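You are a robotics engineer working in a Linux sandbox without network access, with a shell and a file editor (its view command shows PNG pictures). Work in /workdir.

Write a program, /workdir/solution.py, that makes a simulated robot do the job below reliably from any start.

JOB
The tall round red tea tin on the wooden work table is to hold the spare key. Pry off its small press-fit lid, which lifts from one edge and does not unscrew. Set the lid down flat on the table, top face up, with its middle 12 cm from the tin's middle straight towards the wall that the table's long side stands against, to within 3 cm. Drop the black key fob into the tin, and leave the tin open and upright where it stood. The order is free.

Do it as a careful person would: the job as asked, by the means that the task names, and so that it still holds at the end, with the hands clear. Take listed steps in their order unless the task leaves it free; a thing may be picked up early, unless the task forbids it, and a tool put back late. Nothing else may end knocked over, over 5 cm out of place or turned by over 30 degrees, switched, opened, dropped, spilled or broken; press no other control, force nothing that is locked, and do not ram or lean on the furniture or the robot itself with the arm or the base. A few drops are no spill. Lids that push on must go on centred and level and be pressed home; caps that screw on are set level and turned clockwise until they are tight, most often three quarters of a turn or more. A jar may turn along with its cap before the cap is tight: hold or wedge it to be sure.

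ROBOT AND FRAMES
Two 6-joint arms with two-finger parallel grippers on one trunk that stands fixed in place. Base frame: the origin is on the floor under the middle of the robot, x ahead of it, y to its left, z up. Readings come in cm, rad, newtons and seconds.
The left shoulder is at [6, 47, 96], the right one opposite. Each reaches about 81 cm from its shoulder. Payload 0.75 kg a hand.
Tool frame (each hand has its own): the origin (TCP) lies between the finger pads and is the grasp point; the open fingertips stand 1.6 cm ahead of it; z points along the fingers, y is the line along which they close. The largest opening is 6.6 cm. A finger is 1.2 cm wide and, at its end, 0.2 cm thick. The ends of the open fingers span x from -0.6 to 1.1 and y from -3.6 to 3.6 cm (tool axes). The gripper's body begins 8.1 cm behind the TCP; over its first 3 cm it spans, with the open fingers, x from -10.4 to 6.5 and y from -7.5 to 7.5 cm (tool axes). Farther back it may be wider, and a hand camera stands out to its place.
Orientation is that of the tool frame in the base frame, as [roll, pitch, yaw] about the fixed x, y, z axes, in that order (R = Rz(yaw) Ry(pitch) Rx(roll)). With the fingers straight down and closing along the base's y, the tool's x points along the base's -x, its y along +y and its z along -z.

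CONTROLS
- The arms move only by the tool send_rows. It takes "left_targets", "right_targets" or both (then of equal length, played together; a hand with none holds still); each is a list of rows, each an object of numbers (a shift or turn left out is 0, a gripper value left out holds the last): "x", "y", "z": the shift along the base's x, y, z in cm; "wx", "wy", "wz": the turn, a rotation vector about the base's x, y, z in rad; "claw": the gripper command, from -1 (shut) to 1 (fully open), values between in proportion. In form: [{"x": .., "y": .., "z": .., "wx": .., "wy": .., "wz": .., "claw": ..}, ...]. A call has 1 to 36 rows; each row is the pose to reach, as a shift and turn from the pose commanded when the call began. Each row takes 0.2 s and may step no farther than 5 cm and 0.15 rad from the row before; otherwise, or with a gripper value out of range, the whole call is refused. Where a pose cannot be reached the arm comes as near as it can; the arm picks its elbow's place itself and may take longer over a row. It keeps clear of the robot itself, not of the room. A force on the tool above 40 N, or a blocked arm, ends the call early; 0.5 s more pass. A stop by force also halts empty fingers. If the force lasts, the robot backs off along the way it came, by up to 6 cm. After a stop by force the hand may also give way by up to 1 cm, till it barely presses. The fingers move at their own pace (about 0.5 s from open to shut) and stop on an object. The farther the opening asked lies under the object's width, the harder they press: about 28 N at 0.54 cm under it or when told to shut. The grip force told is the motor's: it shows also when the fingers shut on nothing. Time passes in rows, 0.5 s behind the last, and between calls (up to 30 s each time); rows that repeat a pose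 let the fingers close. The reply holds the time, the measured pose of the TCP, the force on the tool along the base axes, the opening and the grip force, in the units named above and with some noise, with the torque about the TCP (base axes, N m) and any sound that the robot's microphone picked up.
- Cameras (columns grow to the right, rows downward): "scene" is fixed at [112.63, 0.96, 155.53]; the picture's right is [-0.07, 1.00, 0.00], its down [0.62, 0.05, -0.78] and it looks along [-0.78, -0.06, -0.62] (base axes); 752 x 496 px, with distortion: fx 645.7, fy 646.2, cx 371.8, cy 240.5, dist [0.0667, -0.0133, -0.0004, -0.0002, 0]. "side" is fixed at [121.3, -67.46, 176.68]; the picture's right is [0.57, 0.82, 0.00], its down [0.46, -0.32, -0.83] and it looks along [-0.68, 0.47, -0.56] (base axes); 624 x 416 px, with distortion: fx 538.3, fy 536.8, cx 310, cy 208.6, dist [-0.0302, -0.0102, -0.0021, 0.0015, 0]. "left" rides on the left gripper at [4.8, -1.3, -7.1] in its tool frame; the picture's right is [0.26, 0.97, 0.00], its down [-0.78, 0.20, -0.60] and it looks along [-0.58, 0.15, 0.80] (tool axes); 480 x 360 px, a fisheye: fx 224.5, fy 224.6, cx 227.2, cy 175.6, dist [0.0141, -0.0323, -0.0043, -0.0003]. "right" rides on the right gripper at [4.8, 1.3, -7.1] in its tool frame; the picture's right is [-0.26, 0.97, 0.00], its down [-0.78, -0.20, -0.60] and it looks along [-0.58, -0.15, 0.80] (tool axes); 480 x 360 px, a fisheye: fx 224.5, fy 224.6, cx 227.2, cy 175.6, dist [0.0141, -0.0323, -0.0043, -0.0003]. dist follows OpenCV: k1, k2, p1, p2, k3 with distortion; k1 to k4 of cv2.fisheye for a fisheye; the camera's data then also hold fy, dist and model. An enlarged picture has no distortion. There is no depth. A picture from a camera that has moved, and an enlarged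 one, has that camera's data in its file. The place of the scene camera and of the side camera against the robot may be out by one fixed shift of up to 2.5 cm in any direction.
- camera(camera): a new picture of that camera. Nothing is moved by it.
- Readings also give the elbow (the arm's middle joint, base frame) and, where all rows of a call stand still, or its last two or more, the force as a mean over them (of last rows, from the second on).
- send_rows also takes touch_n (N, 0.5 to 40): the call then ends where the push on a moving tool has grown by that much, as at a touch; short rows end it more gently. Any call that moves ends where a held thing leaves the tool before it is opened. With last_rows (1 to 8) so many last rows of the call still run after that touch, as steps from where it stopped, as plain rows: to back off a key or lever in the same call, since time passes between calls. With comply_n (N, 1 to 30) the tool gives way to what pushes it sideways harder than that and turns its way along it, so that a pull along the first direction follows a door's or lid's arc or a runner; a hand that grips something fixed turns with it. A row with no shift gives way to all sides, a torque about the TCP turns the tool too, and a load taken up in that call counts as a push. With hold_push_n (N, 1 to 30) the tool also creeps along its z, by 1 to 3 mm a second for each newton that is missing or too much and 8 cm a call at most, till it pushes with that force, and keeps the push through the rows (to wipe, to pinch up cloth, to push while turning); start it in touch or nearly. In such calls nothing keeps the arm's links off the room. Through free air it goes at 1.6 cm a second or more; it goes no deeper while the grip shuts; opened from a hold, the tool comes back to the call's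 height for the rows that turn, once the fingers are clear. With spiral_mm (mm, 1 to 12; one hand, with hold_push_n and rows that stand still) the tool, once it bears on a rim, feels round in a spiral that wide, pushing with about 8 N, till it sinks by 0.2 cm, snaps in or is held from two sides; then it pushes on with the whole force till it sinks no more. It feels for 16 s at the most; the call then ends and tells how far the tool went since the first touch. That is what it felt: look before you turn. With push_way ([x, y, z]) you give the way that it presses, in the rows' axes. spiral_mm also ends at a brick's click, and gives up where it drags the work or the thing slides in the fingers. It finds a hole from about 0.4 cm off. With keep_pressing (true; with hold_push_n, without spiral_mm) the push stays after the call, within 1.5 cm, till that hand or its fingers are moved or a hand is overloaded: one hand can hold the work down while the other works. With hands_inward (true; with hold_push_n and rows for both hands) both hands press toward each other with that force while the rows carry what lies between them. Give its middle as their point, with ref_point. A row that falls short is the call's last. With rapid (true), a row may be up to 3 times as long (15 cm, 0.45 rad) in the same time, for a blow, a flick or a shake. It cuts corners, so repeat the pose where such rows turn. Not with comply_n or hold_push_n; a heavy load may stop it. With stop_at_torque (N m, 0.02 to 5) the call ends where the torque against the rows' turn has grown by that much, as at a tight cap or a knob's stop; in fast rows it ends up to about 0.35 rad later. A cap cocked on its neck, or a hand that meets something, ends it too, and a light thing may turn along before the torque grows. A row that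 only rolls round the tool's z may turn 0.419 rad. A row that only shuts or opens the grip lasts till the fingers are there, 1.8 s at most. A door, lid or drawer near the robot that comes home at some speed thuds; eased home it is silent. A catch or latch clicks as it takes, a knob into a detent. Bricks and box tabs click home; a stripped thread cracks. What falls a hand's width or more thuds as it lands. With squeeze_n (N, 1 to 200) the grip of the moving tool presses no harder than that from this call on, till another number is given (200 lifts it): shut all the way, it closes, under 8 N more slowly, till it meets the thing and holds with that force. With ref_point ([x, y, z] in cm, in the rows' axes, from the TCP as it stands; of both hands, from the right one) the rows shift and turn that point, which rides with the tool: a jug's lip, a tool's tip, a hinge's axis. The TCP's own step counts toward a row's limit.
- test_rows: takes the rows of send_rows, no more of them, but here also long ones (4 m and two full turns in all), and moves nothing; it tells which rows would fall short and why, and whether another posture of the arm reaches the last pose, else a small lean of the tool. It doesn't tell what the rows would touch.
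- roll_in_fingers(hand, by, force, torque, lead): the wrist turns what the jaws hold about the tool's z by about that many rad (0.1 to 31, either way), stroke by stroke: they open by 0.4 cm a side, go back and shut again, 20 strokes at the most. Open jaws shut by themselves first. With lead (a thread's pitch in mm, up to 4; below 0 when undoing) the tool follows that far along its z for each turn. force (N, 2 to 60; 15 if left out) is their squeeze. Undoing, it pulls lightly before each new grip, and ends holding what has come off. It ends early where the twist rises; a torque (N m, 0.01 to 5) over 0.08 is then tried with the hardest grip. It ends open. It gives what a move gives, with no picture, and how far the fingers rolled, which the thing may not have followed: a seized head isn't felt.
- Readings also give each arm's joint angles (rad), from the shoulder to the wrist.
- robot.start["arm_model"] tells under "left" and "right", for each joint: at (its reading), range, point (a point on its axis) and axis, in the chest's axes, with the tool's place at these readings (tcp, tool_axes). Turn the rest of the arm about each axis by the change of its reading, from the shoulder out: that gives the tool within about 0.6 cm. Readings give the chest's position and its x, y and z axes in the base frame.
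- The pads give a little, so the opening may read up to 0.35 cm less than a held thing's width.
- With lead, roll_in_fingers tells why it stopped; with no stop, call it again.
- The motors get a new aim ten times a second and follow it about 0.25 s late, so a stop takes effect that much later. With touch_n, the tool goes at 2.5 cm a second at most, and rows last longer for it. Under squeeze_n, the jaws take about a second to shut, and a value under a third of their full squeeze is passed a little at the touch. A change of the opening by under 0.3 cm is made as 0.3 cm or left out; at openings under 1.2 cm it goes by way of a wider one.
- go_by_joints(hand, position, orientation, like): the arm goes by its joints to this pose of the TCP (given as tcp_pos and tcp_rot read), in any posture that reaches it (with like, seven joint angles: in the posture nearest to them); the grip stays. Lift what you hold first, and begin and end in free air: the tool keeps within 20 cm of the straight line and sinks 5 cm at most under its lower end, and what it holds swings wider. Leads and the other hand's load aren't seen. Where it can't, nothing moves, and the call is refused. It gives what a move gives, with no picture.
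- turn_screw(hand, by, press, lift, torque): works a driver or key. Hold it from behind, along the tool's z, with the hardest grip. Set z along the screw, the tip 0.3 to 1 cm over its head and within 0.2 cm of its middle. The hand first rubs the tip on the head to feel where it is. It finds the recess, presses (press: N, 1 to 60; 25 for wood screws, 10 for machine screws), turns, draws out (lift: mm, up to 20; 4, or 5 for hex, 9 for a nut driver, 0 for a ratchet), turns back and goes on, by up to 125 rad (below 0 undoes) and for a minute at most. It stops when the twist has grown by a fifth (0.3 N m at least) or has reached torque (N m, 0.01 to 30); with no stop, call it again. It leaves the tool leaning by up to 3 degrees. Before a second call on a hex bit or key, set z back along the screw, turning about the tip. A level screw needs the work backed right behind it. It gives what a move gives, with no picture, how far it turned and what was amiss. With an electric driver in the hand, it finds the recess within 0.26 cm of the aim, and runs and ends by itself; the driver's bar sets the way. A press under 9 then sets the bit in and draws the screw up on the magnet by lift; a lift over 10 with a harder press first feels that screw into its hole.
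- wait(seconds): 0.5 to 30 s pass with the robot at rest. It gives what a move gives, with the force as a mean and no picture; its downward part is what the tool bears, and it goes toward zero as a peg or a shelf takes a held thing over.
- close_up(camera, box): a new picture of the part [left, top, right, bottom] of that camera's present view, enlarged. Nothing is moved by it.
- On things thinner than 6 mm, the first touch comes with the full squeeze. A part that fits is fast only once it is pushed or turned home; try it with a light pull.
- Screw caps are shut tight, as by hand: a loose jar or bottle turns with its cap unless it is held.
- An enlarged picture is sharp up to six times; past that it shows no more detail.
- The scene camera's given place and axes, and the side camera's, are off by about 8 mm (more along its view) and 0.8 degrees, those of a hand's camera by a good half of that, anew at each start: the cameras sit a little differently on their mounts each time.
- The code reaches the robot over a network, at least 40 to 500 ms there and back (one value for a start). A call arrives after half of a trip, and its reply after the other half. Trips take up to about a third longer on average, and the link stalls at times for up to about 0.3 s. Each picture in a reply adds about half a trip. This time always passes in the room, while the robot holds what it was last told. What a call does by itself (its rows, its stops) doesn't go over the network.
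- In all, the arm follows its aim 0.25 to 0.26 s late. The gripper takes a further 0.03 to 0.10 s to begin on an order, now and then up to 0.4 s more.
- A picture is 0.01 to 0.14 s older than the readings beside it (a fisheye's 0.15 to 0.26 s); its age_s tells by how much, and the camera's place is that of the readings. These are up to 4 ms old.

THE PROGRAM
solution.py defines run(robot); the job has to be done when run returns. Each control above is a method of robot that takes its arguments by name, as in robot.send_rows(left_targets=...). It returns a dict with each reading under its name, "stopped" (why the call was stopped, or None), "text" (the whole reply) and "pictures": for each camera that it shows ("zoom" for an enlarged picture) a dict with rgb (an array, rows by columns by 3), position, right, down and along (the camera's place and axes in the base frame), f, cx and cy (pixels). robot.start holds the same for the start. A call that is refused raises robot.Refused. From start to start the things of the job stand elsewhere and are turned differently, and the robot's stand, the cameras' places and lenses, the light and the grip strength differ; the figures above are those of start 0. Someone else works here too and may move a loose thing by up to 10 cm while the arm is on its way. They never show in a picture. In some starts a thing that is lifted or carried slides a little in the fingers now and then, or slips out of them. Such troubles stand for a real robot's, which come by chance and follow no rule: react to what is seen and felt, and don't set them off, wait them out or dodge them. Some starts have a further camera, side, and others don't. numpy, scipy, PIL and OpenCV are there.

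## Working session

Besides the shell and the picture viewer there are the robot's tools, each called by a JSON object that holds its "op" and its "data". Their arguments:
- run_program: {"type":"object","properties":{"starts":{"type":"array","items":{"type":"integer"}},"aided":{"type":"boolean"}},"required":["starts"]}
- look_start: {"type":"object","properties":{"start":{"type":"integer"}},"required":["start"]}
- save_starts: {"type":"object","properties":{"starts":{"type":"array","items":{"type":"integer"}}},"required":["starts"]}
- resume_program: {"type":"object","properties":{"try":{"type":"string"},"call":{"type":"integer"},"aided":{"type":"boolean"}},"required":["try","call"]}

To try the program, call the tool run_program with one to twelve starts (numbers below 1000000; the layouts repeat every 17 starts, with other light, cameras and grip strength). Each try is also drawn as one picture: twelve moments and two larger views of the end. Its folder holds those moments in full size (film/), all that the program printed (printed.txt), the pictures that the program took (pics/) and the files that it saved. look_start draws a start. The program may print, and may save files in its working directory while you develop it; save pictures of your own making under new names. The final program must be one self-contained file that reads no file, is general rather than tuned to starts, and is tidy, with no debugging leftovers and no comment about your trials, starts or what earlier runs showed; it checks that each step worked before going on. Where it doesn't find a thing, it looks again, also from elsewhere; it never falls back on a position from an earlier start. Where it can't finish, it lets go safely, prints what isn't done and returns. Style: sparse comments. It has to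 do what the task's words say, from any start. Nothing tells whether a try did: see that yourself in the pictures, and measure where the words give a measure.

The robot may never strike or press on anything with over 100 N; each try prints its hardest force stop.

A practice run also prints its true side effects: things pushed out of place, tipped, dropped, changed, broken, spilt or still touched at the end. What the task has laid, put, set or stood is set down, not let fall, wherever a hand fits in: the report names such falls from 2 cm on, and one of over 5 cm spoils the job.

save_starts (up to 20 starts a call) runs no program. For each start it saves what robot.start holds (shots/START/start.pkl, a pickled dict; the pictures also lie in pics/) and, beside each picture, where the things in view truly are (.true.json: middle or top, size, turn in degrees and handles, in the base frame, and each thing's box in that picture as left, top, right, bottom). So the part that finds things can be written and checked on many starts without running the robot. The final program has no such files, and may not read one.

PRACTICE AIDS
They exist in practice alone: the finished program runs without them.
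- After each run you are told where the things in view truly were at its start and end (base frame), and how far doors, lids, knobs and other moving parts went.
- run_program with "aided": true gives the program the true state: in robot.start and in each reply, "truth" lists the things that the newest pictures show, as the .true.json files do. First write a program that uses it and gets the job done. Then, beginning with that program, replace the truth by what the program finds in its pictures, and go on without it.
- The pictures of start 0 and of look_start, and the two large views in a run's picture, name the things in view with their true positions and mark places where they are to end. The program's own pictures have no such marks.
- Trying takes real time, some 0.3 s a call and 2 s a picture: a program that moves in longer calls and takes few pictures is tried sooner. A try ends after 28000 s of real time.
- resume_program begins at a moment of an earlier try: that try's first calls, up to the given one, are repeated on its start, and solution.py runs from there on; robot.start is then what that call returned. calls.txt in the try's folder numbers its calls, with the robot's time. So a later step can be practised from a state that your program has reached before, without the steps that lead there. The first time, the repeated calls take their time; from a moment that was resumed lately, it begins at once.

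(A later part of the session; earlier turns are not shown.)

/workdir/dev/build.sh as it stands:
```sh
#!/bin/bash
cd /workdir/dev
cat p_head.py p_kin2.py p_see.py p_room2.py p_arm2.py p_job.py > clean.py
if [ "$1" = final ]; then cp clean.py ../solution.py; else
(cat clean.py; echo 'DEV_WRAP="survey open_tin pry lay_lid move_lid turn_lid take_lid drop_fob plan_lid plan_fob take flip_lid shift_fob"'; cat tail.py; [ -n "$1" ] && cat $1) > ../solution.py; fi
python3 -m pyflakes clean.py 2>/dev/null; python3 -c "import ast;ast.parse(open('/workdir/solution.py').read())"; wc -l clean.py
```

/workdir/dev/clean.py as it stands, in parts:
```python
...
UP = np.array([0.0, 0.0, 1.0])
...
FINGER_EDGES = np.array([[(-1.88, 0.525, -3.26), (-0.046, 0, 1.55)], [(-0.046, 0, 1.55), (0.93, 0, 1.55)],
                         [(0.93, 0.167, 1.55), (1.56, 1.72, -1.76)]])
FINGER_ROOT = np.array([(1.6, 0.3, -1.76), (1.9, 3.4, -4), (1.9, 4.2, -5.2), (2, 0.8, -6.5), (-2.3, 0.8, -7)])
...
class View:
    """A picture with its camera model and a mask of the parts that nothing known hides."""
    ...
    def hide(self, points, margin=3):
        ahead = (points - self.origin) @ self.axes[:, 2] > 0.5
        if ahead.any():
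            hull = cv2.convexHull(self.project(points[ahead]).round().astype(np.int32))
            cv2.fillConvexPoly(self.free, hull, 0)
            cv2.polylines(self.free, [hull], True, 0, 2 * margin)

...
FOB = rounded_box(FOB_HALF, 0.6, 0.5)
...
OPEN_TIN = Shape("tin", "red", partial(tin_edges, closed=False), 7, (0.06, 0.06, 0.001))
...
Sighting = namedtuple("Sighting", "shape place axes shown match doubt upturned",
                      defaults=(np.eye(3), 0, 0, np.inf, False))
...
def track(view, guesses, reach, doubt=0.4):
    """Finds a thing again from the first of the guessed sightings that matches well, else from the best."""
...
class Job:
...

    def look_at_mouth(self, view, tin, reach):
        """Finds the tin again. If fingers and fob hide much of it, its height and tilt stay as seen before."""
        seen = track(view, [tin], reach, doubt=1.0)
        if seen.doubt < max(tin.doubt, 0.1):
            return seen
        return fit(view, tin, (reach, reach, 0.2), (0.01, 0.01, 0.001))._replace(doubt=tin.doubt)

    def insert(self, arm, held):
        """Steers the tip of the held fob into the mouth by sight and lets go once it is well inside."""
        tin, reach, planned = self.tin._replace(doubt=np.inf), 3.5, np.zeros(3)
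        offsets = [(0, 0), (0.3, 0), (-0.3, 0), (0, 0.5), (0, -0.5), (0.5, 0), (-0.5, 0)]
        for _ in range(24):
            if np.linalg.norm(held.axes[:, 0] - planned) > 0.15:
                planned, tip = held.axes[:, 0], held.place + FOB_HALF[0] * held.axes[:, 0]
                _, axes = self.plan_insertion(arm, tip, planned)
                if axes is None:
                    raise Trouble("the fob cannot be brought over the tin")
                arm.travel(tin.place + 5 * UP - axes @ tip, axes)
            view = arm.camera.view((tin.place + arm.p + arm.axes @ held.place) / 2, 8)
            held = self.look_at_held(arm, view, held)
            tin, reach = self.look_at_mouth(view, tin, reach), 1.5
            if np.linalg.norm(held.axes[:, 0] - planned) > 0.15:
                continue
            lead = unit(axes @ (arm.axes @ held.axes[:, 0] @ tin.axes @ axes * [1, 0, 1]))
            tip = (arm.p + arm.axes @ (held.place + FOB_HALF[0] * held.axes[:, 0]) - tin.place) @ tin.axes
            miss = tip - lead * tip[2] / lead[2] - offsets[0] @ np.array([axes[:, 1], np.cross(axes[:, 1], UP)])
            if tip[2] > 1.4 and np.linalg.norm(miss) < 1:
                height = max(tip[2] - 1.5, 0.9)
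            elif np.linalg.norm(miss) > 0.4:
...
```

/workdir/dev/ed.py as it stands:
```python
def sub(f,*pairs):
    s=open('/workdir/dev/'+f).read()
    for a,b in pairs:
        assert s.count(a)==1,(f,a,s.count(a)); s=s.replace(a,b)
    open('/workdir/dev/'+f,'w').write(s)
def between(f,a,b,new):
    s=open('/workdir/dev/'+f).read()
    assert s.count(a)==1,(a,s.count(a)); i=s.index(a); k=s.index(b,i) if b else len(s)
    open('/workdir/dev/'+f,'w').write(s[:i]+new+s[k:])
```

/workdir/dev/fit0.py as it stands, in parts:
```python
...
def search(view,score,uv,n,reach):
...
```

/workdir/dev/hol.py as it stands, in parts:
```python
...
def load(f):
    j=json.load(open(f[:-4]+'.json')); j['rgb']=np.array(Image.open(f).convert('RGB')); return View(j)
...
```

View /workdir/pics/t.png

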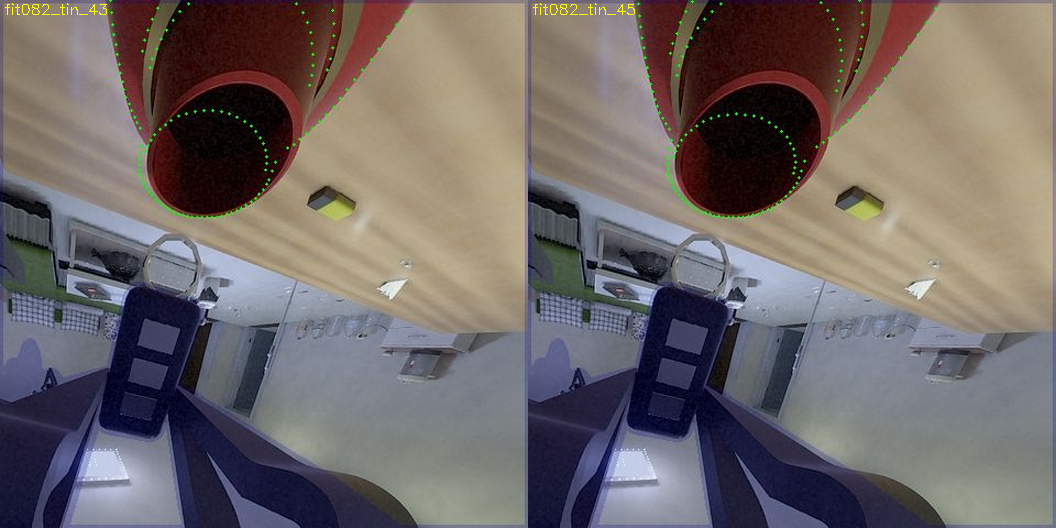

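```bash
cd /workdir/dev; cat > t_mouth.py <<'E'
import glob,json,re,numpy as np
from clean import *
from PIL import Image
from multiprocessing import Pool
num=lambda s:np.array([float(x) for x in s.split()])
cases=[]
for d in sorted(glob.glob('../runs/02[35]_*')+glob.glob('../runs/031_*')):
    pics=[f for f in sorted(glob.glob(d+'/pics/*.png')) if '/000_' not in f]; k=-1; armed=False
    for l in open(d+'/log.txt'):
        if '  pic ' in l: k+=1
        if '  rows' in l:
            m=re.search(r'-> \[([^]]*)\] \[([^]]*)\] F \[[^]]*\] o ([\d.]+)',l); pose=num(m[1]),num(m[2]),float(m[3])
        if 'plan_fob ->' in l: armed=True
        if l.strip().endswith('survey'): armed=False
        if armed and 'fit fob' in l: fob=num(re.search(r'\[([^]]*)\]',l)[1])
        if armed and 'fit tin' in l:
            m=re.search(r'\[([^]]*)\] moved \[([^]]*)\]',l); cases.append((d[8:],pics[k],num(m[1])-num(m[2]),pose,fob)); armed=False
def one(c):
    name,f,guess,(p,rot,op),fob=c; pic=json.load(open(f[:-4]+'.json')); pic['rgb']=np.array(Image.open(f))[...,:3]; v=View(pic)
    axes=Rotation.from_euler('xyz',rot).as_matrix(); finger=np.r_[FINGER_EDGES.reshape(-1,3),FINGER_ROOT]+[0,op/2,0]
    for s in (1,-1): v.hide(p+finger*[1,s,1]@axes.T,8)
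    v.hide(fob+FOB@np.c_[UP,axes[:,1],np.cross(UP,axes[:,1])].T,8)
    rng=np.random.default_rng(0); res=[[],[]]
    for k in range(8):
        g=guess+rng.normal(size=3)*0.7*(k>0)
        for i,hs in enumerate([(0,),(0,1.5,-1.5)]):
            try: s=track(v,[Sighting(OPEN_TIN,g+h*UP) for h in hs],3.5,1.0); res[i].append(np.r_[s.place,s.match])
            except Trouble: res[i].append(np.full(4,np.nan))
    best=max([r for r in res[0]+res[1] if np.isfinite(r[3])],key=lambda r:r[3])
    sc=[''.join('-' if np.isnan(r[3]) else '.' if np.linalg.norm(r[:3]-best[:3])<0.5 else 'X' for r in rs) for rs in res]
    return name,*sc,(best[:3]-guess).round(1),round(best[3],2)
if __name__=='__main__':
    r=Pool().map(one,cases); print(len(r),[ [sum(x[i].count(c) for x in r) for c in '.X-'] for i in (1,2)])
    for x in r:
        if x[1]!='.'*8 or x[2]!='.'*8: print(*x)
E
OMP_NUM_THREADS=1 python3 t_mouth.py
```

```text
25 [[186, 4, 10], [198, 2, 0]]
023_start62 ....X..X ....X..X [-1.1  2.2 -1. ] 0.96
023_start64 ......XX ........ [-0.6 -0.3 -0.6] 0.98
023_start65 .......- ........ [-1.3  0.2 -1.4] 1.0
031_start1017 -..-.-.- ........ [1.1 0.7 1.5] 0.96
031_start1017 ..-.---- ........ [1.5 0.6 1.5] 0.95
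```

```bash
cd /workdir/dev; python3 - <<'E'
from ed import *
sub('p_job.py',
('''    def look_at_mouth(self, view, tin, reach):
        """Finds the tin again. If fingers and fob hide much of it, its height and tilt stay as seen before."""
        seen = track(view, [tin], reach, doubt=1.0)
''','''    def look_at_mouth(self, view, tin):
        """Finds the tin again. If fingers and fob hide much of it, its height and tilt stay as seen before."""
        if np.isinf(tin.doubt):
            return track(view, [tin._replace(place=tin.place + up * UP) for up in (0, 1.5, -1.5)], 3.5, doubt=1.0)
        seen = track(view, [tin], 1.5, doubt=1.0)
'''),
("(reach, reach, 0.2), (0.01","(1.5, 1.5, 0.2), (0.01"),
("tin, reach, planned = self.tin._replace(doubt=np.inf), 3.5, np.zeros(3)","tin, planned = self.tin._replace(doubt=np.inf), np.zeros(3)"),
("tin, reach = self.look_at_mouth(view, tin, reach), 1.5","tin = self.look_at_mouth(view, tin)"))
E
./build.sh final; cp ../solution.py final_v3.py; awk 'length>120' clean.py | wc -l; md5sum ../solution.py; diff final_v2.py final_v3.py | grep -c '^[<>]'
```

```text
1127 clean.py
0
22cdd171cf2e4bf9ef771052fa2564d7  ../solution.py
65
```

{"op": "run_program", "data": {"starts": [3001,3002,3003,3004,3005,3006,3007,3008,3009,3010,3011,3012]}}

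```text
start 3001: the program ran to its end; ended at 146 s after 115 calls; force stops 0; side effects: none; picture: runs/032_start3001/film.png
truly, at the start (base frame, cm): round red tea caddy middle [41.5, 13.7, 87.3], turned -180.0 degrees; round red tea caddy lid middle [41.5, 13.7, 95.9], turned -180.0 degrees; work table top [100.0, 40.5, 78.0], turned -180.0 degrees; key fob middle [28.6, -0.6, 78.7], turned 8.0 degrees; round caddy top [41.5, 13.7, 78.4], turned -180.0 degrees
truly, at the end (base frame, cm): round red tea caddy middle [41.9, 13.6, 87.3], turned -178.0 degrees; round red tea caddy lid middle [42.5, 25.4, 79.1], turned 149.0 degrees; work table top [100.0, 40.5, 78.0], turned -180.0 degrees; key fob middle [41.8, 13.1, 81.3], turned -37.0 degrees; round caddy top [41.9, 13.6, 78.4], turned -178.0 degrees
truly, parts that move: bristles turns from -50 (shut) to 50 (open) degrees: -0.9 at the start, -0.9 to -0.9 on the way, -0.9 at the end; bristles turns from -50 (shut) to 50 (open) degrees: 0 at the start, 0 to 0 on the way, 0 at the end; bristles turns from -50 (shut) to 50 (open) degrees: -0.9 at the start, -0.9 to -0.9 on the way, -0.9 at the end; bristles turns from -50 (shut) to 50 (open) degrees: 0 at the start, 0 to 0 on the way, 0 at the end; bristles turns from -50 (shut) to 50 (open) degrees: -0.9 at the start, -0.9 to -0.9 on the way, -0.9 at the end; left work table drawer slides from 0 (shut) to 330 (open) mm: 0 at the start, 0 to 0 on the way, 0 at the end; bristles turns from -50 (shut) to 50 (open) degrees: 0 at the start, 0 to 0 on the way, 0 at the end; bristles turns from -50 (shut) to 50 (open) degrees: -0.9 at the start, -0.9 to -0.9 on the way, -0.9 at the end
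Done.

start 3002: the program ran to its end; ended at 161 s after 122 calls; force stops 0; side effects: none; picture: runs/032_start3002/film.png
truly, at the start (base frame, cm): round red tea caddy middle [55.8, 2.6, 87.3], turned 135.0 degrees; round red tea caddy lid middle [55.8, 2.6, 95.9], turned 135.0 degrees; work table top [117.0, -24.4, 78.0], turned 135.0 degrees; key fob middle [43.0, -17.5, 78.7], turned -4.0 degrees
truly, at the end (base frame, cm): round red tea caddy middle [55.4, 2.2, 87.3], turned 131.0 degrees; round red tea caddy lid middle [63.2, 10.3, 79.1], turned 91.0 degrees; work table top [117.0, -24.4, 78.0], turned 135.0 degrees; key fob middle [54.0, 1.6, 82.6], turned 35.0 degrees; round caddy top [55.4, 2.2, 78.4], turned 131.0 degrees
truly, parts that move: left work table drawer slides from 0 (shut) to 330 (open) mm: 0 at the start, 0 to 0 on the way, 0 at the end; bristles turns from -50 (shut) to 50 (open) degrees: -0.9 at the start, -0.9 to -0.9 on the way, -0.9 at the end; bristles turns from -50 (shut) to 50 (open) degrees: 0 at the start, 0 to 0 on the way, 0 at the end; bristles turns from -50 (shut) to 50 (open) degrees: -0.9 at the start, -0.9 to -0.9 on the way, -0.9 at the end; bristles turns from -50 (shut) to 50 (open) degrees: 0 at the start, 0 to 0 on the way, 0 at the end; bristles turns from -50 (shut) to 50 (open) degrees: -0.9 at the start, -0.9 to -0.9 on the way, -0.9 at the end; bristles turns from -50 (shut) to 50 (open) degrees: 0 at the start, 0 to 0 on the way, 0 at the end; bristles turns from -50 (shut) to 50 (open) degrees: -0.9 at the start, -0.9 to -0.9 on the way, -0.9 at the end
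Done.

start 3003: the program ran to its end; ended at 133 s after 132 calls; force stops 0; side effects: none; picture: runs/032_start3003/film.png
truly, at the start (base frame, cm): round red tea caddy middle [43.6, 20.7, 87.3], turned -180.0 degrees; round red tea caddy lid middle [43.6, 20.7, 95.9], turned -180.0 degrees; work table top [105.0, 35.5, 78.0], turned -180.0 degrees; key fob middle [49.9, 4.3, 78.7], turned 106.0 degrees; round caddy top [43.6, 20.7, 78.4], turned -180.0 degrees
truly, at the end (base frame, cm): round red tea caddy middle [43.7, 20.6, 87.3], turned 178.0 degrees; round red tea caddy lid middle [43.5, 32.6, 79.1], turned 161.0 degrees; work table top [105.0, 35.5, 78.0], turned -180.0 degrees; key fob middle [42.0, 21.9, 83.1], turned 158.0 degrees; round caddy top [43.7, 20.6, 78.4], turned 178.0 degrees
truly, parts that move: bristles turns from -50 (shut) to 50 (open) degrees: -0.9 at the start, -0.9 to -0.9 on the way, -0.9 at the end; bristles turns from -50 (shut) to 50 (open) degrees: -0.9 at the start, -0.9 to -0.9 on the way, -0.9 at the end; bristles turns from -50 (shut) to 50 (open) degrees: 0 at the start, 0 to 0 on the way, 0 at the end; bristles turns from -50 (shut) to 50 (open) degrees: 0 at the start, 0 to 0 on the way, 0 at the end; bristles turns from -50 (shut) to 50 (open) degrees: -0.9 at the start, -0.9 to -0.9 on the way, -0.9 at the end; bristles turns from -50 (shut) to 50 (open) degrees: 0 at the start, 0 to 0 on the way, 0 at the end; left work table drawer slides from 0 (shut) to 330 (open) mm: 0 at the start, 0 to 0 on the way, 0 at the end; bristles turns from -50 (shut) to 50 (open) degrees: -0.9 at the start, -0.9 to -0.9 on the way, -0.9 at the end
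Done.

start 3004: the program ran to its end; ended at 145 s after 120 calls; force stops 0; side effects: none; picture: runs/032_start3004/film.png
truly, at the start (base frame, cm): round red tea caddy middle [61.5, 17.0, 87.3], turned -180.0 degrees; round red tea caddy lid middle [61.5, 17.0, 95.9], turned -180.0 degrees; work table top [105.0, 40.5, 78.0], turned -180.0 degrees; key fob middle [46.6, -3.1, 78.7], turned -12.0 degrees; round caddy top [61.5, 17.0, 78.4], turned -180.0 degrees
truly, at the end (base frame, cm): round red tea caddy middle [61.5, 17.2, 87.3], turned -177.0 degrees; round red tea caddy lid middle [62.0, 30.1, 79.1], turned 136.0 degrees; work table top [105.0, 40.5, 78.0], turned -180.0 degrees; key fob middle [61.7, 16.7, 81.4], turned -15.0 degrees; round caddy top [61.5, 17.2, 78.4], turned -177.0 degrees
truly, parts that move: bristles turns from -50 (shut) to 50 (open) degrees: -0.9 at the start, -0.9 to -0.9 on the way, -0.9 at the end; bristles turns from -50 (shut) to 50 (open) degrees: 0 at the start, 0 to 0 on the way, 0 at the end; bristles turns from -50 (shut) to 50 (open) degrees: -0.9 at the start, -0.9 to -0.9 on the way, -0.9 at the end; bristles turns from -50 (shut) to 50 (open) degrees: 0 at the start, 0 to 0 on the way, 0 at the end; bristles turns from -50 (shut) to 50 (open) degrees: -0.9 at the start, -0.9 to -0.9 on the way, -0.9 at the end; bristles turns from -50 (shut) to 50 (open) degrees: 0 at the start, 0 to 0 on the way, 0 at the end; left work table drawer slides from 0 (shut) to 330 (open) mm: 0 at the start, 0 to 0 on the way, 0 at the end; bristles turns from -50 (shut) to 50 (open) degrees: -0.9 at the start, -0.9 to -0.9 on the way, -0.9 at the end
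Done.

start 3005: the program ran to its end; ended at 209 s after 170 calls; force stops 0; side effects: none; picture: runs/032_start3005/film.png
truly, at the start (base frame, cm): round red tea caddy middle [38.0, 12.3, 87.3], turned -180.0 degrees; round red tea caddy lid middle [38.0, 12.3, 95.9], turned -180.0 degrees; work table top [100.0, 35.5, 78.0], turned -180.0 degrees; key fob middle [34.6, 1.1, 78.7], turned -152.0 degrees; round caddy top [38.0, 12.3, 78.4], turned -180.0 degrees
truly, at the end (base frame, cm): round red tea caddy middle [38.0, 12.2, 87.3], turned -178.0 degrees; round red tea caddy lid middle [38.0, 24.2, 79.1], turned 166.0 degrees; work table top [100.0, 35.5, 78.0], turned -180.0 degrees; key fob middle [38.3, 12.3, 81.3], turned -4.0 degrees; round caddy top [38.0, 12.2, 78.4], turned -178.0 degrees
truly, parts that move: bristles turns from -50 (shut) to 50 (open) degrees: -0.9 at the start, -0.9 to -0.9 on the way, -0.9 at the end; bristles turns from -50 (shut) to 50 (open) degrees: 0 at the start, 0 to 0 on the way, 0 at the end; bristles turns from -50 (shut) to 50 (open) degrees: -0.9 at the start, -0.9 to -0.9 on the way, -0.9 at the end; bristles turns from -50 (shut) to 50 (open) degrees: 0 at the start, 0 to 0 on the way, 0 at the end; bristles turns from -50 (shut) to 50 (open) degrees: -0.9 at the start, -0.9 to -0.9 on the way, -0.9 at the end; bristles turns from -50 (shut) to 50 (open) degrees: 0 at the start, 0 to 0 on the way, 0 at the end; left work table drawer slides from 0 (shut) to 330 (open) mm: 0 at the start, 0 to 0 on the way, 0 at the end; bristles turns from -50 (shut) to 50 (open) degrees: -0.9 at the start, -0.9 to -0.9 on the way, -0.9 at the end
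Trying again: the left arm stopped: stopped in row 4 (left hand): the held thing left the tool; the commanded pose is now the measured one
Trying again: the left arm stopped: stopped in row 6 (left hand): the held thing left the tool; the commanded pose is now the measured one
Done.

start 3006: the program ran to its end; ended at 156 s after 124 calls; force stops 0; side effects: none; picture: runs/032_start3006/film.png
truly, at the start (base frame, cm): round red tea caddy middle [42.2, 25.6, 87.3], turned -180.0 degrees; round red tea caddy lid middle [42.2, 25.6, 95.9], turned -180.0 degrees; work table top [100.0, 40.5, 78.0], turned -180.0 degrees; key fob middle [34.3, 12.0, 78.7], turned 155.0 degrees; bristles middle [60.6, 47.4, 81.0], turned to -0.9 degrees (shut -50.0, open 50.0)
truly, at the end (base frame, cm): round red tea caddy middle [42.3, 25.4, 87.3], turned 177.0 degrees; round red tea caddy lid middle [41.7, 37.5, 79.1], turned 174.0 degrees; work table top [100.0, 40.5, 78.0], turned -180.0 degrees; key fob middle [43.0, 25.5, 81.5], turned -63.0 degrees; round caddy top [42.3, 25.4, 78.4], turned 177.0 degrees
truly, parts that move: bristles turns from -50 (shut) to 50 (open) degrees: -0.9 at the start, -0.9 to -0.9 on the way, -0.9 at the end; bristles turns from -50 (shut) to 50 (open) degrees: -0.9 at the start, -0.9 to -0.9 on the way, -0.9 at the end; bristles turns from -50 (shut) to 50 (open) degrees: 0 at the start, 0 to 0 on the way, 0 at the end; bristles turns from -50 (shut) to 50 (open) degrees: -0.9 at the start, -0.9 to -0.9 on the way, -0.9 at the end; bristles turns from -50 (shut) to 50 (open) degrees: 0 at the start, 0 to 0 on the way, 0 at the end; bristles turns from -50 (shut) to 50 (open) degrees: -0.9 at the start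, -0.9 to -0.9 on the way, -0.9 at the end; bristles turns from -50 (shut) to 50 (open) degrees: 0 at the start, 0 to 0 on the way, 0 at the end; bristles turns from -50 (shut) to 50 (open) degrees: -0.9 at the start, -0.9 to -0.9 on the way, -0.9 at the end
Done.

start 3007: the program ran to its end; ended at 131 s after 109 calls; force stops 0; side effects: none; picture: runs/032_start3007/film.png
truly, at the start (base frame, cm): round red tea caddy middle [52.8, 23.1, 87.3], turned -180.0 degrees; round red tea caddy lid middle [52.8, 23.1, 95.9], turned -180.0 degrees; work table top [100.0, 35.5, 78.0], turned -180.0 degrees; key fob middle [29.3, 6.7, 78.7], turned -79.0 degrees; round caddy top [52.8, 23.1, 78.4], turned -180.0 degrees
truly, at the end (base frame, cm): round red tea caddy middle [52.6, 23.1, 87.3], turned 180.0 degrees; round red tea caddy lid middle [52.8, 35.5, 79.1], turned 162.0 degrees; work table top [100.0, 35.5, 78.0], turned -180.0 degrees; key fob middle [51.9, 22.4, 83.1], turned -69.0 degrees; round caddy top [52.6, 23.1, 78.4], turned 180.0 degrees
truly, parts that move: bristles turns from -50 (shut) to 50 (open) degrees: -0.9 at the start, -0.9 to -0.9 on the way, -0.9 at the end; bristles turns from -50 (shut) to 50 (open) degrees: -0.9 at the start, -0.9 to -0.9 on the way, -0.9 at the end; bristles turns from -50 (shut) to 50 (open) degrees: 0 at the start, 0 to 0 on the way, 0 at the end; bristles turns from -50 (shut) to 50 (open) degrees: 0 at the start, 0 to 0 on the way, 0 at the end; bristles turns from -50 (shut) to 50 (open) degrees: -0.9 at the start, -0.9 to -0.9 on the way, -0.9 at the end; bristles turns from -50 (shut) to 50 (open) degrees: 0 at the start, 0 to 0 on the way, 0 at the end; bristles turns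 from -50 (shut) to 50 (open) degrees: -0.9 at the start, -0.9 to -0.9 on the way, -0.9 at the end; bristles turns from -50 (shut) to 50 (open) degrees: 0 at the start, 0 to 0 on the way, 0 at the end
Done.

start 3008: the program ran to its end; ended at 145 s after 109 calls; force stops 0; side effects: none; picture: runs/032_start3008/film.png
truly, at the start (base frame, cm): round red tea caddy middle [41.9, 0.5, 87.3], turned 135.0 degrees; round red tea caddy lid middle [41.9, 0.5, 95.9], turned 135.0 degrees; work table top [110.0, -31.5, 78.0], turned 135.0 degrees; key fob middle [33.9, -13.7, 78.7], turned 59.0 degrees
truly, at the end (base frame, cm): round red tea caddy middle [42.1, 0.4, 87.3], turned 137.0 degrees; round red tea caddy lid middle [49.8, 9.6, 79.1], turned 107.0 degrees; work table top [110.0, -31.5, 78.0], turned 135.0 degrees; key fob middle [42.0, 0.7, 81.2], turned 88.0 degrees; round caddy top [42.1, 0.4, 78.4], turned 137.0 degrees
truly, parts that move: bristles turns from -50 (shut) to 50 (open) degrees: -0.9 at the start, -0.9 to -0.9 on the way, -0.9 at the end; bristles turns from -50 (shut) to 50 (open) degrees: 0 at the start, 0 to 0 on the way, 0 at the end; bristles turns from -50 (shut) to 50 (open) degrees: -0.9 at the start, -0.9 to -0.9 on the way, -0.9 at the end; bristles turns from -50 (shut) to 50 (open) degrees: 0 at the start, 0 to 0 on the way, 0 at the end; left work table drawer slides from 0 (shut) to 330 (open) mm: 0 at the start, 0 to 0 on the way, 0 at the end
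Done.

start 3009: the program ran to its end; ended at 145 s after 123 calls; force stops 0; side effects: none; picture: runs/032_start3009/film.png
truly, at the start (base frame, cm): round red tea caddy middle [55.7, 17.8, 87.3], turned -180.0 degrees; round red tea caddy lid middle [55.7, 17.8, 95.9], turned -180.0 degrees; work table top [105.0, 40.5, 78.0], turned -180.0 degrees; key fob middle [47.1, 1.0, 78.7], turned -63.0 degrees; round caddy top [55.7, 17.8, 78.4], turned -180.0 degrees
truly, at the end (base frame, cm): round red tea caddy middle [55.9, 17.6, 87.3], turned 179.0 degrees; round red tea caddy lid middle [55.2, 29.6, 79.1], turned 148.0 degrees; work table top [105.0, 40.5, 78.0], turned -180.0 degrees; key fob middle [56.0, 17.9, 81.2], turned 31.0 degrees; round caddy top [55.9, 17.6, 78.4], turned 179.0 degrees
truly, parts that move: bristles turns from -50 (shut) to 50 (open) degrees: -0.9 at the start, -0.9 to -0.9 on the way, -0.9 at the end; bristles turns from -50 (shut) to 50 (open) degrees: 0 at the start, 0 to 0 on the way, 0 at the end; bristles turns from -50 (shut) to 50 (open) degrees: -0.9 at the start, -0.9 to -0.9 on the way, -0.9 at the end; bristles turns from -50 (shut) to 50 (open) degrees: 0 at the start, 0 to 0 on the way, 0 at the end; bristles turns from -50 (shut) to 50 (open) degrees: -0.9 at the start, -0.9 to -0.9 on the way, -0.9 at the end; left work table drawer slides from 0 (shut) to 330 (open) mm: 0 at the start, 0 to 0 on the way, 0 at the end; bristles turns from -50 (shut) to 50 (open) degrees: 0 at the start, 0 to 0 on the way, 0 at the end; bristles turns from -50 (shut) to 50 (open) degrees: -0.9 at the start, -0.9 to -0.9 on the way, -0.9 at the end
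Done.

start 3010: the program ran to its end; ended at 181 s after 117 calls; force stops 0; side effects: none; picture: runs/032_start3010/film.png
truly, at the start (base frame, cm): round red tea caddy middle [56.2, 12.1, 87.3], turned -180.0 degrees; round red tea caddy lid middle [56.2, 12.1, 95.9], turned -180.0 degrees; work table top [100.0, 35.5, 78.0], turned -180.0 degrees; key fob middle [35.3, 7.9, 78.7], turned 145.0 degrees
truly, at the end (base frame, cm): round red tea caddy middle [56.3, 12.3, 87.3], turned 179.0 degrees; round red tea caddy lid middle [56.7, 24.1, 79.1], turned 130.0 degrees; work table top [100.0, 35.5, 78.0], turned -180.0 degrees; key fob middle [55.9, 12.8, 83.1], turned 2.0 degrees
truly, parts that move: bristles turns from -50 (shut) to 50 (open) degrees: -0.9 at the start, -0.9 to -0.9 on the way, -0.9 at the end; bristles turns from -50 (shut) to 50 (open) degrees: 0 at the start, 0 to 0 on the way, 0 at the end; bristles turns from -50 (shut) to 50 (open) degrees: -0.9 at the start, -0.9 to -0.9 on the way, -0.9 at the end; bristles turns from -50 (shut) to 50 (open) degrees: 0 at the start, 0 to 0 on the way, 0 at the end; bristles turns from -50 (shut) to 50 (open) degrees: -0.9 at the start, -0.9 to -0.9 on the way, -0.9 at the end; bristles turns from -50 (shut) to 50 (open) degrees: 0 at the start, 0 to 0 on the way, 0 at the end; bristles turns from -50 (shut) to 50 (open) degrees: -0.9 at the start, -0.9 to -0.9 on the way, -0.9 at the end; bristles turns from -50 (shut) to 50 (open) degrees: 0 at the start, 0 to 0 on the way, 0 at the end
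Done.

start 3011: the program ran to its end; ended at 153 s after 117 calls; force stops 0; side effects: none; picture: runs/032_start3011/film.png
truly, at the start (base frame, cm): round red tea caddy middle [42.1, 12.1, 87.3], turned -180.0 degrees; round red tea caddy lid middle [42.1, 12.1, 95.9], turned -180.0 degrees; work table top [100.0, 35.5, 78.0], turned -180.0 degrees; key fob middle [34.8, -3.0, 78.7], turned 172.0 degrees; round caddy top [42.1, 12.1, 78.4], turned -180.0 degrees
truly, at the end (base frame, cm): round red tea caddy middle [42.3, 11.9, 87.3], turned 180.0 degrees; round red tea caddy lid middle [42.3, 24.1, 79.1], turned 147.0 degrees; work table top [100.0, 35.5, 78.0], turned -180.0 degrees; key fob middle [41.7, 14.0, 83.0], turned 104.0 degrees; round caddy top [42.3, 11.9, 78.4], turned 180.0 degrees
truly, parts that move: bristles turns from -50 (shut) to 50 (open) degrees: -0.9 at the start, -0.9 to -0.9 on the way, -0.9 at the end; bristles turns from -50 (shut) to 50 (open) degrees: 0 at the start, 0 to 0 on the way, 0 at the end; bristles turns from -50 (shut) to 50 (open) degrees: -0.9 at the start, -0.9 to -0.9 on the way, -0.9 at the end; bristles turns from -50 (shut) to 50 (open) degrees: 0 at the start, 0 to 0 on the way, 0 at the end; bristles turns from -50 (shut) to 50 (open) degrees: -0.9 at the start, -0.9 to -0.9 on the way, -0.9 at the end; bristles turns from -50 (shut) to 50 (open) degrees: 0 at the start, 0 to 0 on the way, 0 at the end; bristles turns from -50 (shut) to 50 (open) degrees: -0.9 at the start, -0.9 to -0.9 on the way, -0.9 at the end; left work table drawer slides from 0 (shut) to 330 (open) mm: 0 at the start, 0 to 0 on the way, 0 at the end
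Done.

start 3012: the program ran to its end; ended at 129 s after 122 calls; force stops 0; side effects: none; picture: runs/032_start3012/film.png
truly, at the start (base frame, cm): round red tea caddy middle [35.7, 21.2, 87.3], turned -180.0 degrees; round red tea caddy lid middle [35.7, 21.2, 95.9], turned -180.0 degrees; work table top [100.0, 35.5, 78.0], turned -180.0 degrees; key fob middle [37.8, 7.8, 78.7], turned 70.0 degrees
truly, at the end (base frame, cm): round red tea caddy middle [35.9, 21.3, 87.3], turned -178.0 degrees; round red tea caddy lid middle [36.6, 34.5, 79.1], turned -163.0 degrees; work table top [100.0, 35.5, 78.0], turned -180.0 degrees; key fob middle [36.1, 22.8, 82.6], turned -98.0 degrees
truly, parts that move: bristles turns from -50 (shut) to 50 (open) degrees: -0.9 at the start, -0.9 to -0.9 on the way, -0.9 at the end; bristles turns from -50 (shut) to 50 (open) degrees: -0.9 at the start, -0.9 to -0.9 on the way, -0.9 at the end; bristles turns from -50 (shut) to 50 (open) degrees: 0 at the start, 0 to 0 on the way, 0 at the end; bristles turns from -50 (shut) to 50 (open) degrees: 0 at the start, 0 to 0 on the way, 0 at the end; bristles turns from -50 (shut) to 50 (open) degrees: -0.9 at the start, -0.9 to -0.9 on the way, -0.9 at the end; bristles turns from -50 (shut) to 50 (open) degrees: 0 at the start, 0 to 0 on the way, 0 at the end; bristles turns from -50 (shut) to 50 (open) degrees: -0.9 at the start, -0.9 to -0.9 on the way, -0.9 at the end; bristles turns from -50 (shut) to 50 (open) degrees: 0 at the start, 0 to 0 on the way, 0 at the end
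Done.
```

```bash
cd /workdir; python3 - <<'E'
import numpy as np,glob,json,sys
from PIL import Image,ImageDraw
R={3001:((41.5,13.7),(41.9,13.6),(42.5,25.4),90),3002:((55.8,2.6),(55.4,2.2),(63.2,10.3),45),3003:((43.6,20.7),(43.7,20.6),(43.5,32.6),90),3004:((61.5,17),(61.5,17.2),(62,30.1),90),3005:((38,12.3),(38,12.2),(38,24.2),90),3006:((42.2,25.6),(42.3,25.4),(41.7,37.5),90),3007:((52.8,23.1),(52.6,23.1),(52.8,35.5),90),3008:((41.9,.5),(42.1,.4),(49.8,9.6),45),3009:((55.7,17.8),(55.9,17.6),(55.2,29.6),90),3010:((56.2,12.1),(56.3,12.3),(56.7,24.1),90),3011:((42.1,12.1),(42.3,11.9),(42.3,24.1),90),3012:((35.7,21.2),(35.9,21.3),(36.6,34.5),90)}
out=Image.new('RGB',(1200,600))
for i,(s,(t0,t,l,a)) in enumerate(R.items()):
    g=np.array(t)+12*np.array([np.cos(np.radians(a)),np.sin(np.radians(a))]); print(s,'lid err %.1f tin moved %.1f'%(np.linalg.norm(g-l),np.linalg.norm(np.subtract(t,t0))),end=' | ')
    best=None
    for f in sorted(glob.glob(f'runs/032_start{s}/pics/*_zoom.json'))[-9:]:
        c=json.load(open(f)); v=np.r_[l,79.1]-c['position']; im=Image.open(f[:-5]+'.png')
        u=np.array([v@c['right'],v@c['down']])/(v@c['along'])*c['f']+[c['cx'],c['cy']]; d=np.linalg.norm(u-np.array(im.size)/2)
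        if np.linalg.norm(v)>60 and (best is None or d<best[0]): best=d,im
    im=Image.fromarray((255*(np.array(best[1].convert('RGB'))/255)**.6).astype('uint8')).resize((300,200)); ImageDraw.Draw(im).text((4,4),str(s),fill='yellow'); out.paste(im,(i%4*300,i//4*200))
out.save('pics/t.png')
E
```

```text
3001 lid err 0.6 tin moved 0.4 | 3002 lid err 0.8 tin moved 0.6 | 3003 lid err 0.2 tin moved 0.1 | 3004 lid err 1.0 tin moved 0.2 | 3005 lid err 0.0 tin moved 0.1 | 3006 lid err 0.6 tin moved 0.2 | 3007 lid err 0.4 tin moved 0.2 | 3008 lid err 1.1 tin moved 0.2 | 3009 lid err 0.7 tin moved 0.3 | 3010 lid err 0.4 tin moved 0.2 | 3011 lid err 0.2 tin moved 0.3 | 3012 lid err 1.4 tin moved 0.2 | 
```

View /workdir/pics/t.png

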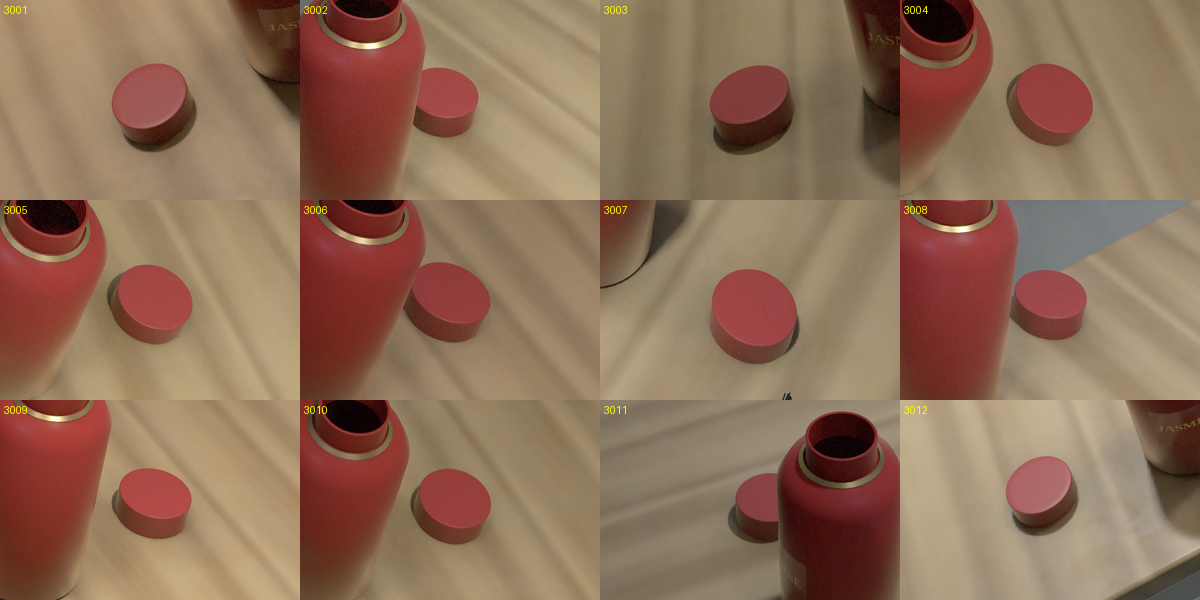

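{"op": "run_program", "data": {"starts": [3013,3014,3015,3016,3017]}}

```text
start 3013: the program ran to its end; ended at 156 s after 118 calls; force stops 0; side effects: none; picture: runs/033_start3013/film.png
truly, at the start (base frame, cm): round red tea caddy middle [59.6, 22.3, 87.3], turned -180.0 degrees; round red tea caddy lid middle [59.6, 22.3, 95.9], turned -180.0 degrees; work table top [100.0, 40.5, 78.0], turned -180.0 degrees; key fob middle [37.3, 1.6, 78.7], turned 44.0 degrees; round caddy top [59.6, 22.3, 78.4], turned -180.0 degrees
truly, at the end (base frame, cm): round red tea caddy middle [59.6, 22.3, 87.3], turned -177.0 degrees; round red tea caddy lid middle [59.4, 33.7, 79.1], turned 170.0 degrees; work table top [100.0, 40.5, 78.0], turned -180.0 degrees; key fob middle [59.6, 22.2, 83.1], turned -18.0 degrees; round caddy top [59.6, 22.3, 78.4], turned -177.0 degrees
truly, parts that move: bristles turns from -50 (shut) to 50 (open) degrees: -0.9 at the start, -0.9 to -0.9 on the way, -0.9 at the end; bristles turns from -50 (shut) to 50 (open) degrees: 0 at the start, 0 to 0 on the way, 0 at the end; bristles turns from -50 (shut) to 50 (open) degrees: -0.9 at the start, -0.9 to -0.9 on the way, -0.9 at the end; bristles turns from -50 (shut) to 50 (open) degrees: 0 at the start, 0 to 0 on the way, 0 at the end; bristles turns from -50 (shut) to 50 (open) degrees: -0.9 at the start, -0.9 to -0.9 on the way, -0.9 at the end; bristles turns from -50 (shut) to 50 (open) degrees: 0 at the start, 0 to 0 on the way, 0 at the end; bristles turns from -50 (shut) to 50 (open) degrees: -0.9 at the start, -0.9 to -0.9 on the way, -0.9 at the end; bristles turns from -50 (shut) to 50 (open) degrees: 0 at the start, 0 to 0 on the way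, 0 at the end
Done.

start 3014: the program ran to its end; ended at 169 s after 127 calls; force stops 0; side effects: none; picture: runs/033_start3014/film.png
truly, at the start (base frame, cm): round red tea caddy middle [52.7, 9.2, 87.3], turned -180.0 degrees; round red tea caddy lid middle [52.7, 9.2, 95.9], turned -180.0 degrees; work table top [105.0, 35.5, 78.0], turned -180.0 degrees; key fob middle [48.5, -0.5, 78.7], turned 17.0 degrees; round caddy top [52.7, 9.2, 78.4], turned -180.0 degrees
truly, at the end (base frame, cm): round red tea caddy middle [52.7, 9.1, 87.3], turned 176.0 degrees; round red tea caddy lid middle [53.1, 20.7, 79.1], turned 146.0 degrees; work table top [105.0, 35.5, 78.0], turned -180.0 degrees; round caddy top [52.7, 9.1, 78.4], turned 176.0 degrees
truly, parts that move: bristles turns from -50 (shut) to 50 (open) degrees: -0.9 at the start, -0.9 to -0.9 on the way, -0.9 at the end; bristles turns from -50 (shut) to 50 (open) degrees: 0 at the start, 0 to 0 on the way, 0 at the end; bristles turns from -50 (shut) to 50 (open) degrees: -0.9 at the start, -0.9 to -0.9 on the way, -0.9 at the end; bristles turns from -50 (shut) to 50 (open) degrees: 0 at the start, 0 to 0 on the way, 0 at the end; bristles turns from -50 (shut) to 50 (open) degrees: -0.9 at the start, -0.9 to -0.9 on the way, -0.9 at the end; bristles turns from -50 (shut) to 50 (open) degrees: 0 at the start, 0 to 0 on the way, 0 at the end; left work table drawer slides from 0 (shut) to 330 (open) mm: 0 at the start, 0 to 0 on the way, 0 at the end; bristles turns from -50 (shut) to 50 (open) degrees: -0.9 at the start, -0.9 to -0.9 on the way, -0.9 at the end
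Done.

start 3015: the program ran to its end; ended at 190 s after 126 calls; force stops 0; side effects: none; picture: runs/033_start3015/film.png
truly, at the start (base frame, cm): round red tea caddy middle [32.6, 23.3, 87.3], turned -180.0 degrees; round red tea caddy lid middle [32.6, 23.3, 95.9], turned -180.0 degrees; work table top [100.0, 35.5, 78.0], turned -180.0 degrees; key fob middle [28.4, 13.3, 78.7], turned 144.0 degrees
truly, at the end (base frame, cm): round red tea caddy middle [32.4, 23.2, 87.3], turned 179.0 degrees; round red tea caddy lid middle [31.6, 35.1, 79.1], turned -161.0 degrees; work table top [100.0, 35.5, 78.0], turned -180.0 degrees; key fob middle [32.9, 23.4, 81.3], turned -40.0 degrees
truly, parts that move: bristles turns from -50 (shut) to 50 (open) degrees: -0.9 at the start, -0.9 to -0.9 on the way, -0.9 at the end; bristles turns from -50 (shut) to 50 (open) degrees: -0.9 at the start, -0.9 to -0.9 on the way, -0.9 at the end; bristles turns from -50 (shut) to 50 (open) degrees: 0 at the start, 0 to 0 on the way, 0 at the end; bristles turns from -50 (shut) to 50 (open) degrees: 0 at the start, 0 to 0 on the way, 0 at the end; bristles turns from -50 (shut) to 50 (open) degrees: -0.9 at the start, -0.9 to -0.9 on the way, -0.9 at the end; bristles turns from -50 (shut) to 50 (open) degrees: 0 at the start, 0 to 0 on the way, 0 at the end; bristles turns from -50 (shut) to 50 (open) degrees: -0.9 at the start, -0.9 to -0.9 on the way, -0.9 at the end; bristles turns from -50 (shut) to 50 (open) degrees: 0 at the start, 0 to 0 on the way, 0 at the end
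Done.

start 3016: the program ran to its end; ended at 113 s after 110 calls; force stops 0; side effects: none; picture: runs/033_start3016/film.png
truly, at the start (base frame, cm): round red tea caddy middle [33.9, 31.2, 87.3], turned -180.0 degrees; round red tea caddy lid middle [33.9, 31.2, 95.9], turned -180.0 degrees; work table top [100.0, 35.5, 78.0], turned -180.0 degrees; key fob middle [28.6, 11.8, 78.7], turned -126.0 degrees
truly, at the end (base frame, cm): round red tea caddy middle [33.8, 31.2, 87.3], turned -180.0 degrees; round red tea caddy lid middle [33.7, 43.4, 79.1], turned -150.0 degrees; work table top [100.0, 35.5, 78.0], turned -180.0 degrees; key fob middle [32.2, 30.9, 83.1], turned -98.0 degrees
truly, parts that move: bristles turns from -50 (shut) to 50 (open) degrees: -0.9 at the start, -0.9 to -0.9 on the way, -0.9 at the end; bristles turns from -50 (shut) to 50 (open) degrees: 0 at the start, 0 to 0 on the way, 0 at the end; bristles turns from -50 (shut) to 50 (open) degrees: -0.9 at the start, -0.9 to -0.9 on the way, -0.9 at the end; bristles turns from -50 (shut) to 50 (open) degrees: 0 at the start, 0 to 0 on the way, 0 at the end; bristles turns from -50 (shut) to 50 (open) degrees: -0.9 at the start, -0.9 to -0.9 on the way, -0.9 at the end; bristles turns from -50 (shut) to 50 (open) degrees: 0 at the start, 0 to 0 on the way, 0 at the end; bristles turns from -50 (shut) to 50 (open) degrees: -0.9 at the start, -0.9 to -0.9 on the way, -0.9 at the end; bristles turns from -50 (shut) to 50 (open) degrees: 0 at the start, 0 to 0 on the way, 0 at the end
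Done.

start 3017: the program ran to its end; ended at 166 s after 115 calls; force stops 0; side effects: none; picture: runs/033_start3017/film.png
truly, at the start (base frame, cm): round red tea caddy middle [38.7, 19.1, 87.3], turned -180.0 degrees; round red tea caddy lid middle [38.7, 19.1, 95.9], turned -180.0 degrees; work table top [100.0, 35.5, 78.0], turned -180.0 degrees; key fob middle [44.2, 6.6, 78.7], turned 111.0 degrees; round caddy top [38.7, 19.1, 78.4], turned -180.0 degrees
truly, at the end (base frame, cm): round red tea caddy middle [38.7, 19.2, 87.3], turned -179.0 degrees; round red tea caddy lid middle [39.3, 31.3, 79.1], turned -178.0 degrees; work table top [100.0, 35.5, 78.0], turned -180.0 degrees; round caddy top [38.7, 19.2, 78.4], turned -179.0 degrees
truly, parts that move: bristles turns from -50 (shut) to 50 (open) degrees: -0.9 at the start, -0.9 to -0.9 on the way, -0.9 at the end; bristles turns from -50 (shut) to 50 (open) degrees: -0.9 at the start, -0.9 to -0.9 on the way, -0.9 at the end; bristles turns from -50 (shut) to 50 (open) degrees: 0 at the start, 0 to 0 on the way, 0 at the end; bristles turns from -50 (shut) to 50 (open) degrees: 0 at the start, 0 to 0 on the way, 0 at the end; bristles turns from -50 (shut) to 50 (open) degrees: -0.9 at the start, -0.9 to -0.9 on the way, -0.9 at the end; bristles turns from -50 (shut) to 50 (open) degrees: 0 at the start, 0 to 0 on the way, 0 at the end; bristles turns from -50 (shut) to 50 (open) degrees: -0.9 at the start, -0.9 to -0.9 on the way, -0.9 at the end; left work table drawer slides from 0 (shut) to 330 (open) mm: 0 at the start, 0 to 0 on the way, 0 at the end
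Done.
```

```bash
cd /workdir && md5sum solution.py dev/final_v3.py && wc -l solution.py && ls runs | tail -25 && for s in 3013 3014 3015 3016 3017; do d=$(ls -d runs/*start$s*); echo "== $d"; ls $d; ls $d/pics | grep png | tail -8; tail -5 $d/printed.txt; done
```

```text
22cdd171cf2e4bf9ef771052fa2564d7  solution.py
22cdd171cf2e4bf9ef771052fa2564d7  dev/final_v3.py
1127 solution.py
029_start2002
029_start2003
029_start2004
029_start2005
030_start2002
031_start1017
031_start2002
031_start2009
032_start3001
032_start3002
032_start3003
032_start3004
032_start3005
032_start3006
032_start3007
032_start3008
032_start3009
032_start3010
032_start3011
032_start3012
033_start3013
033_start3014
033_start3015
033_start3016
033_start3017
== runs/033_start3013
calls.txt
film
film.png
pics
printed.txt
solution.py
133_zoom.png
134_scene.png
135_zoom.png
136_zoom.png
137_zoom.png
138_side.png
139_zoom.png
140_zoom.png
Done.
== runs/033_start3014
calls.txt
film
film.png
pics
printed.txt
solution.py
139_scene.png
140_zoom.png
141_side.png
143_left.png
144_zoom.png
145_zoom.png
146_zoom.png
147_zoom.png
Done.
== runs/033_start3015
calls.txt
film
film.png
pics
printed.txt
solution.py
143_zoom.png
144_zoom.png
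145_zoom.png
146_zoom.png
147_side.png
148_zoom.png
149_zoom.png
150_zoom.png
Done.
== runs/033_start3016
calls.txt
film
film.png
pics
printed.txt
solution.py
121_zoom.png
122_scene.png
123_zoom.png
124_zoom.png
125_zoom.png
126_side.png
127_zoom.png
128_zoom.png
Done.
== runs/033_start3017
calls.txt
film
film.png
pics
printed.txt
solution.py
130_scene.png
131_zoom.png
132_zoom.png
133_zoom.png
134_side.png
135_zoom.png
136_zoom.png
137_zoom.png
Done.
```

```bash
cd /workdir && python3 - <<'E'
from PIL import Image, ImageDraw
import glob
rows=[]
for s in range(3013,3018):
    d=glob.glob(f'runs/*start{s}')[0]
    fs=sorted(glob.glob(d+'/pics/*.png'))[-10:]
    rows.append((s,fs))
W,H=190,150
M=Image.new('RGB',(W*10,H*5))
dr=ImageDraw.Draw(M)
for r,(s,fs) in enumerate(rows):
    for c,f in enumerate(fs):
        im=Image.open(f).convert('RGB'); im.thumbnail((W,H))
        M.paste(im,(c*W,r*H)); dr.text((c*W+2,r*H+2),f'{s} '+f.split('/')[-1][:-4],fill=(0,255,0))
M.save('/tmp/last5.png')
E
ls runs/033_start3014/film
```

```text
00_0s.png
01_6s.png
02_21s.png
03_38s.png
04_54s.png
05_71s.png
06_79s.png
07_98s.png
08_121s.png
09_145s.png
10_155s.png
11_169s.png
```

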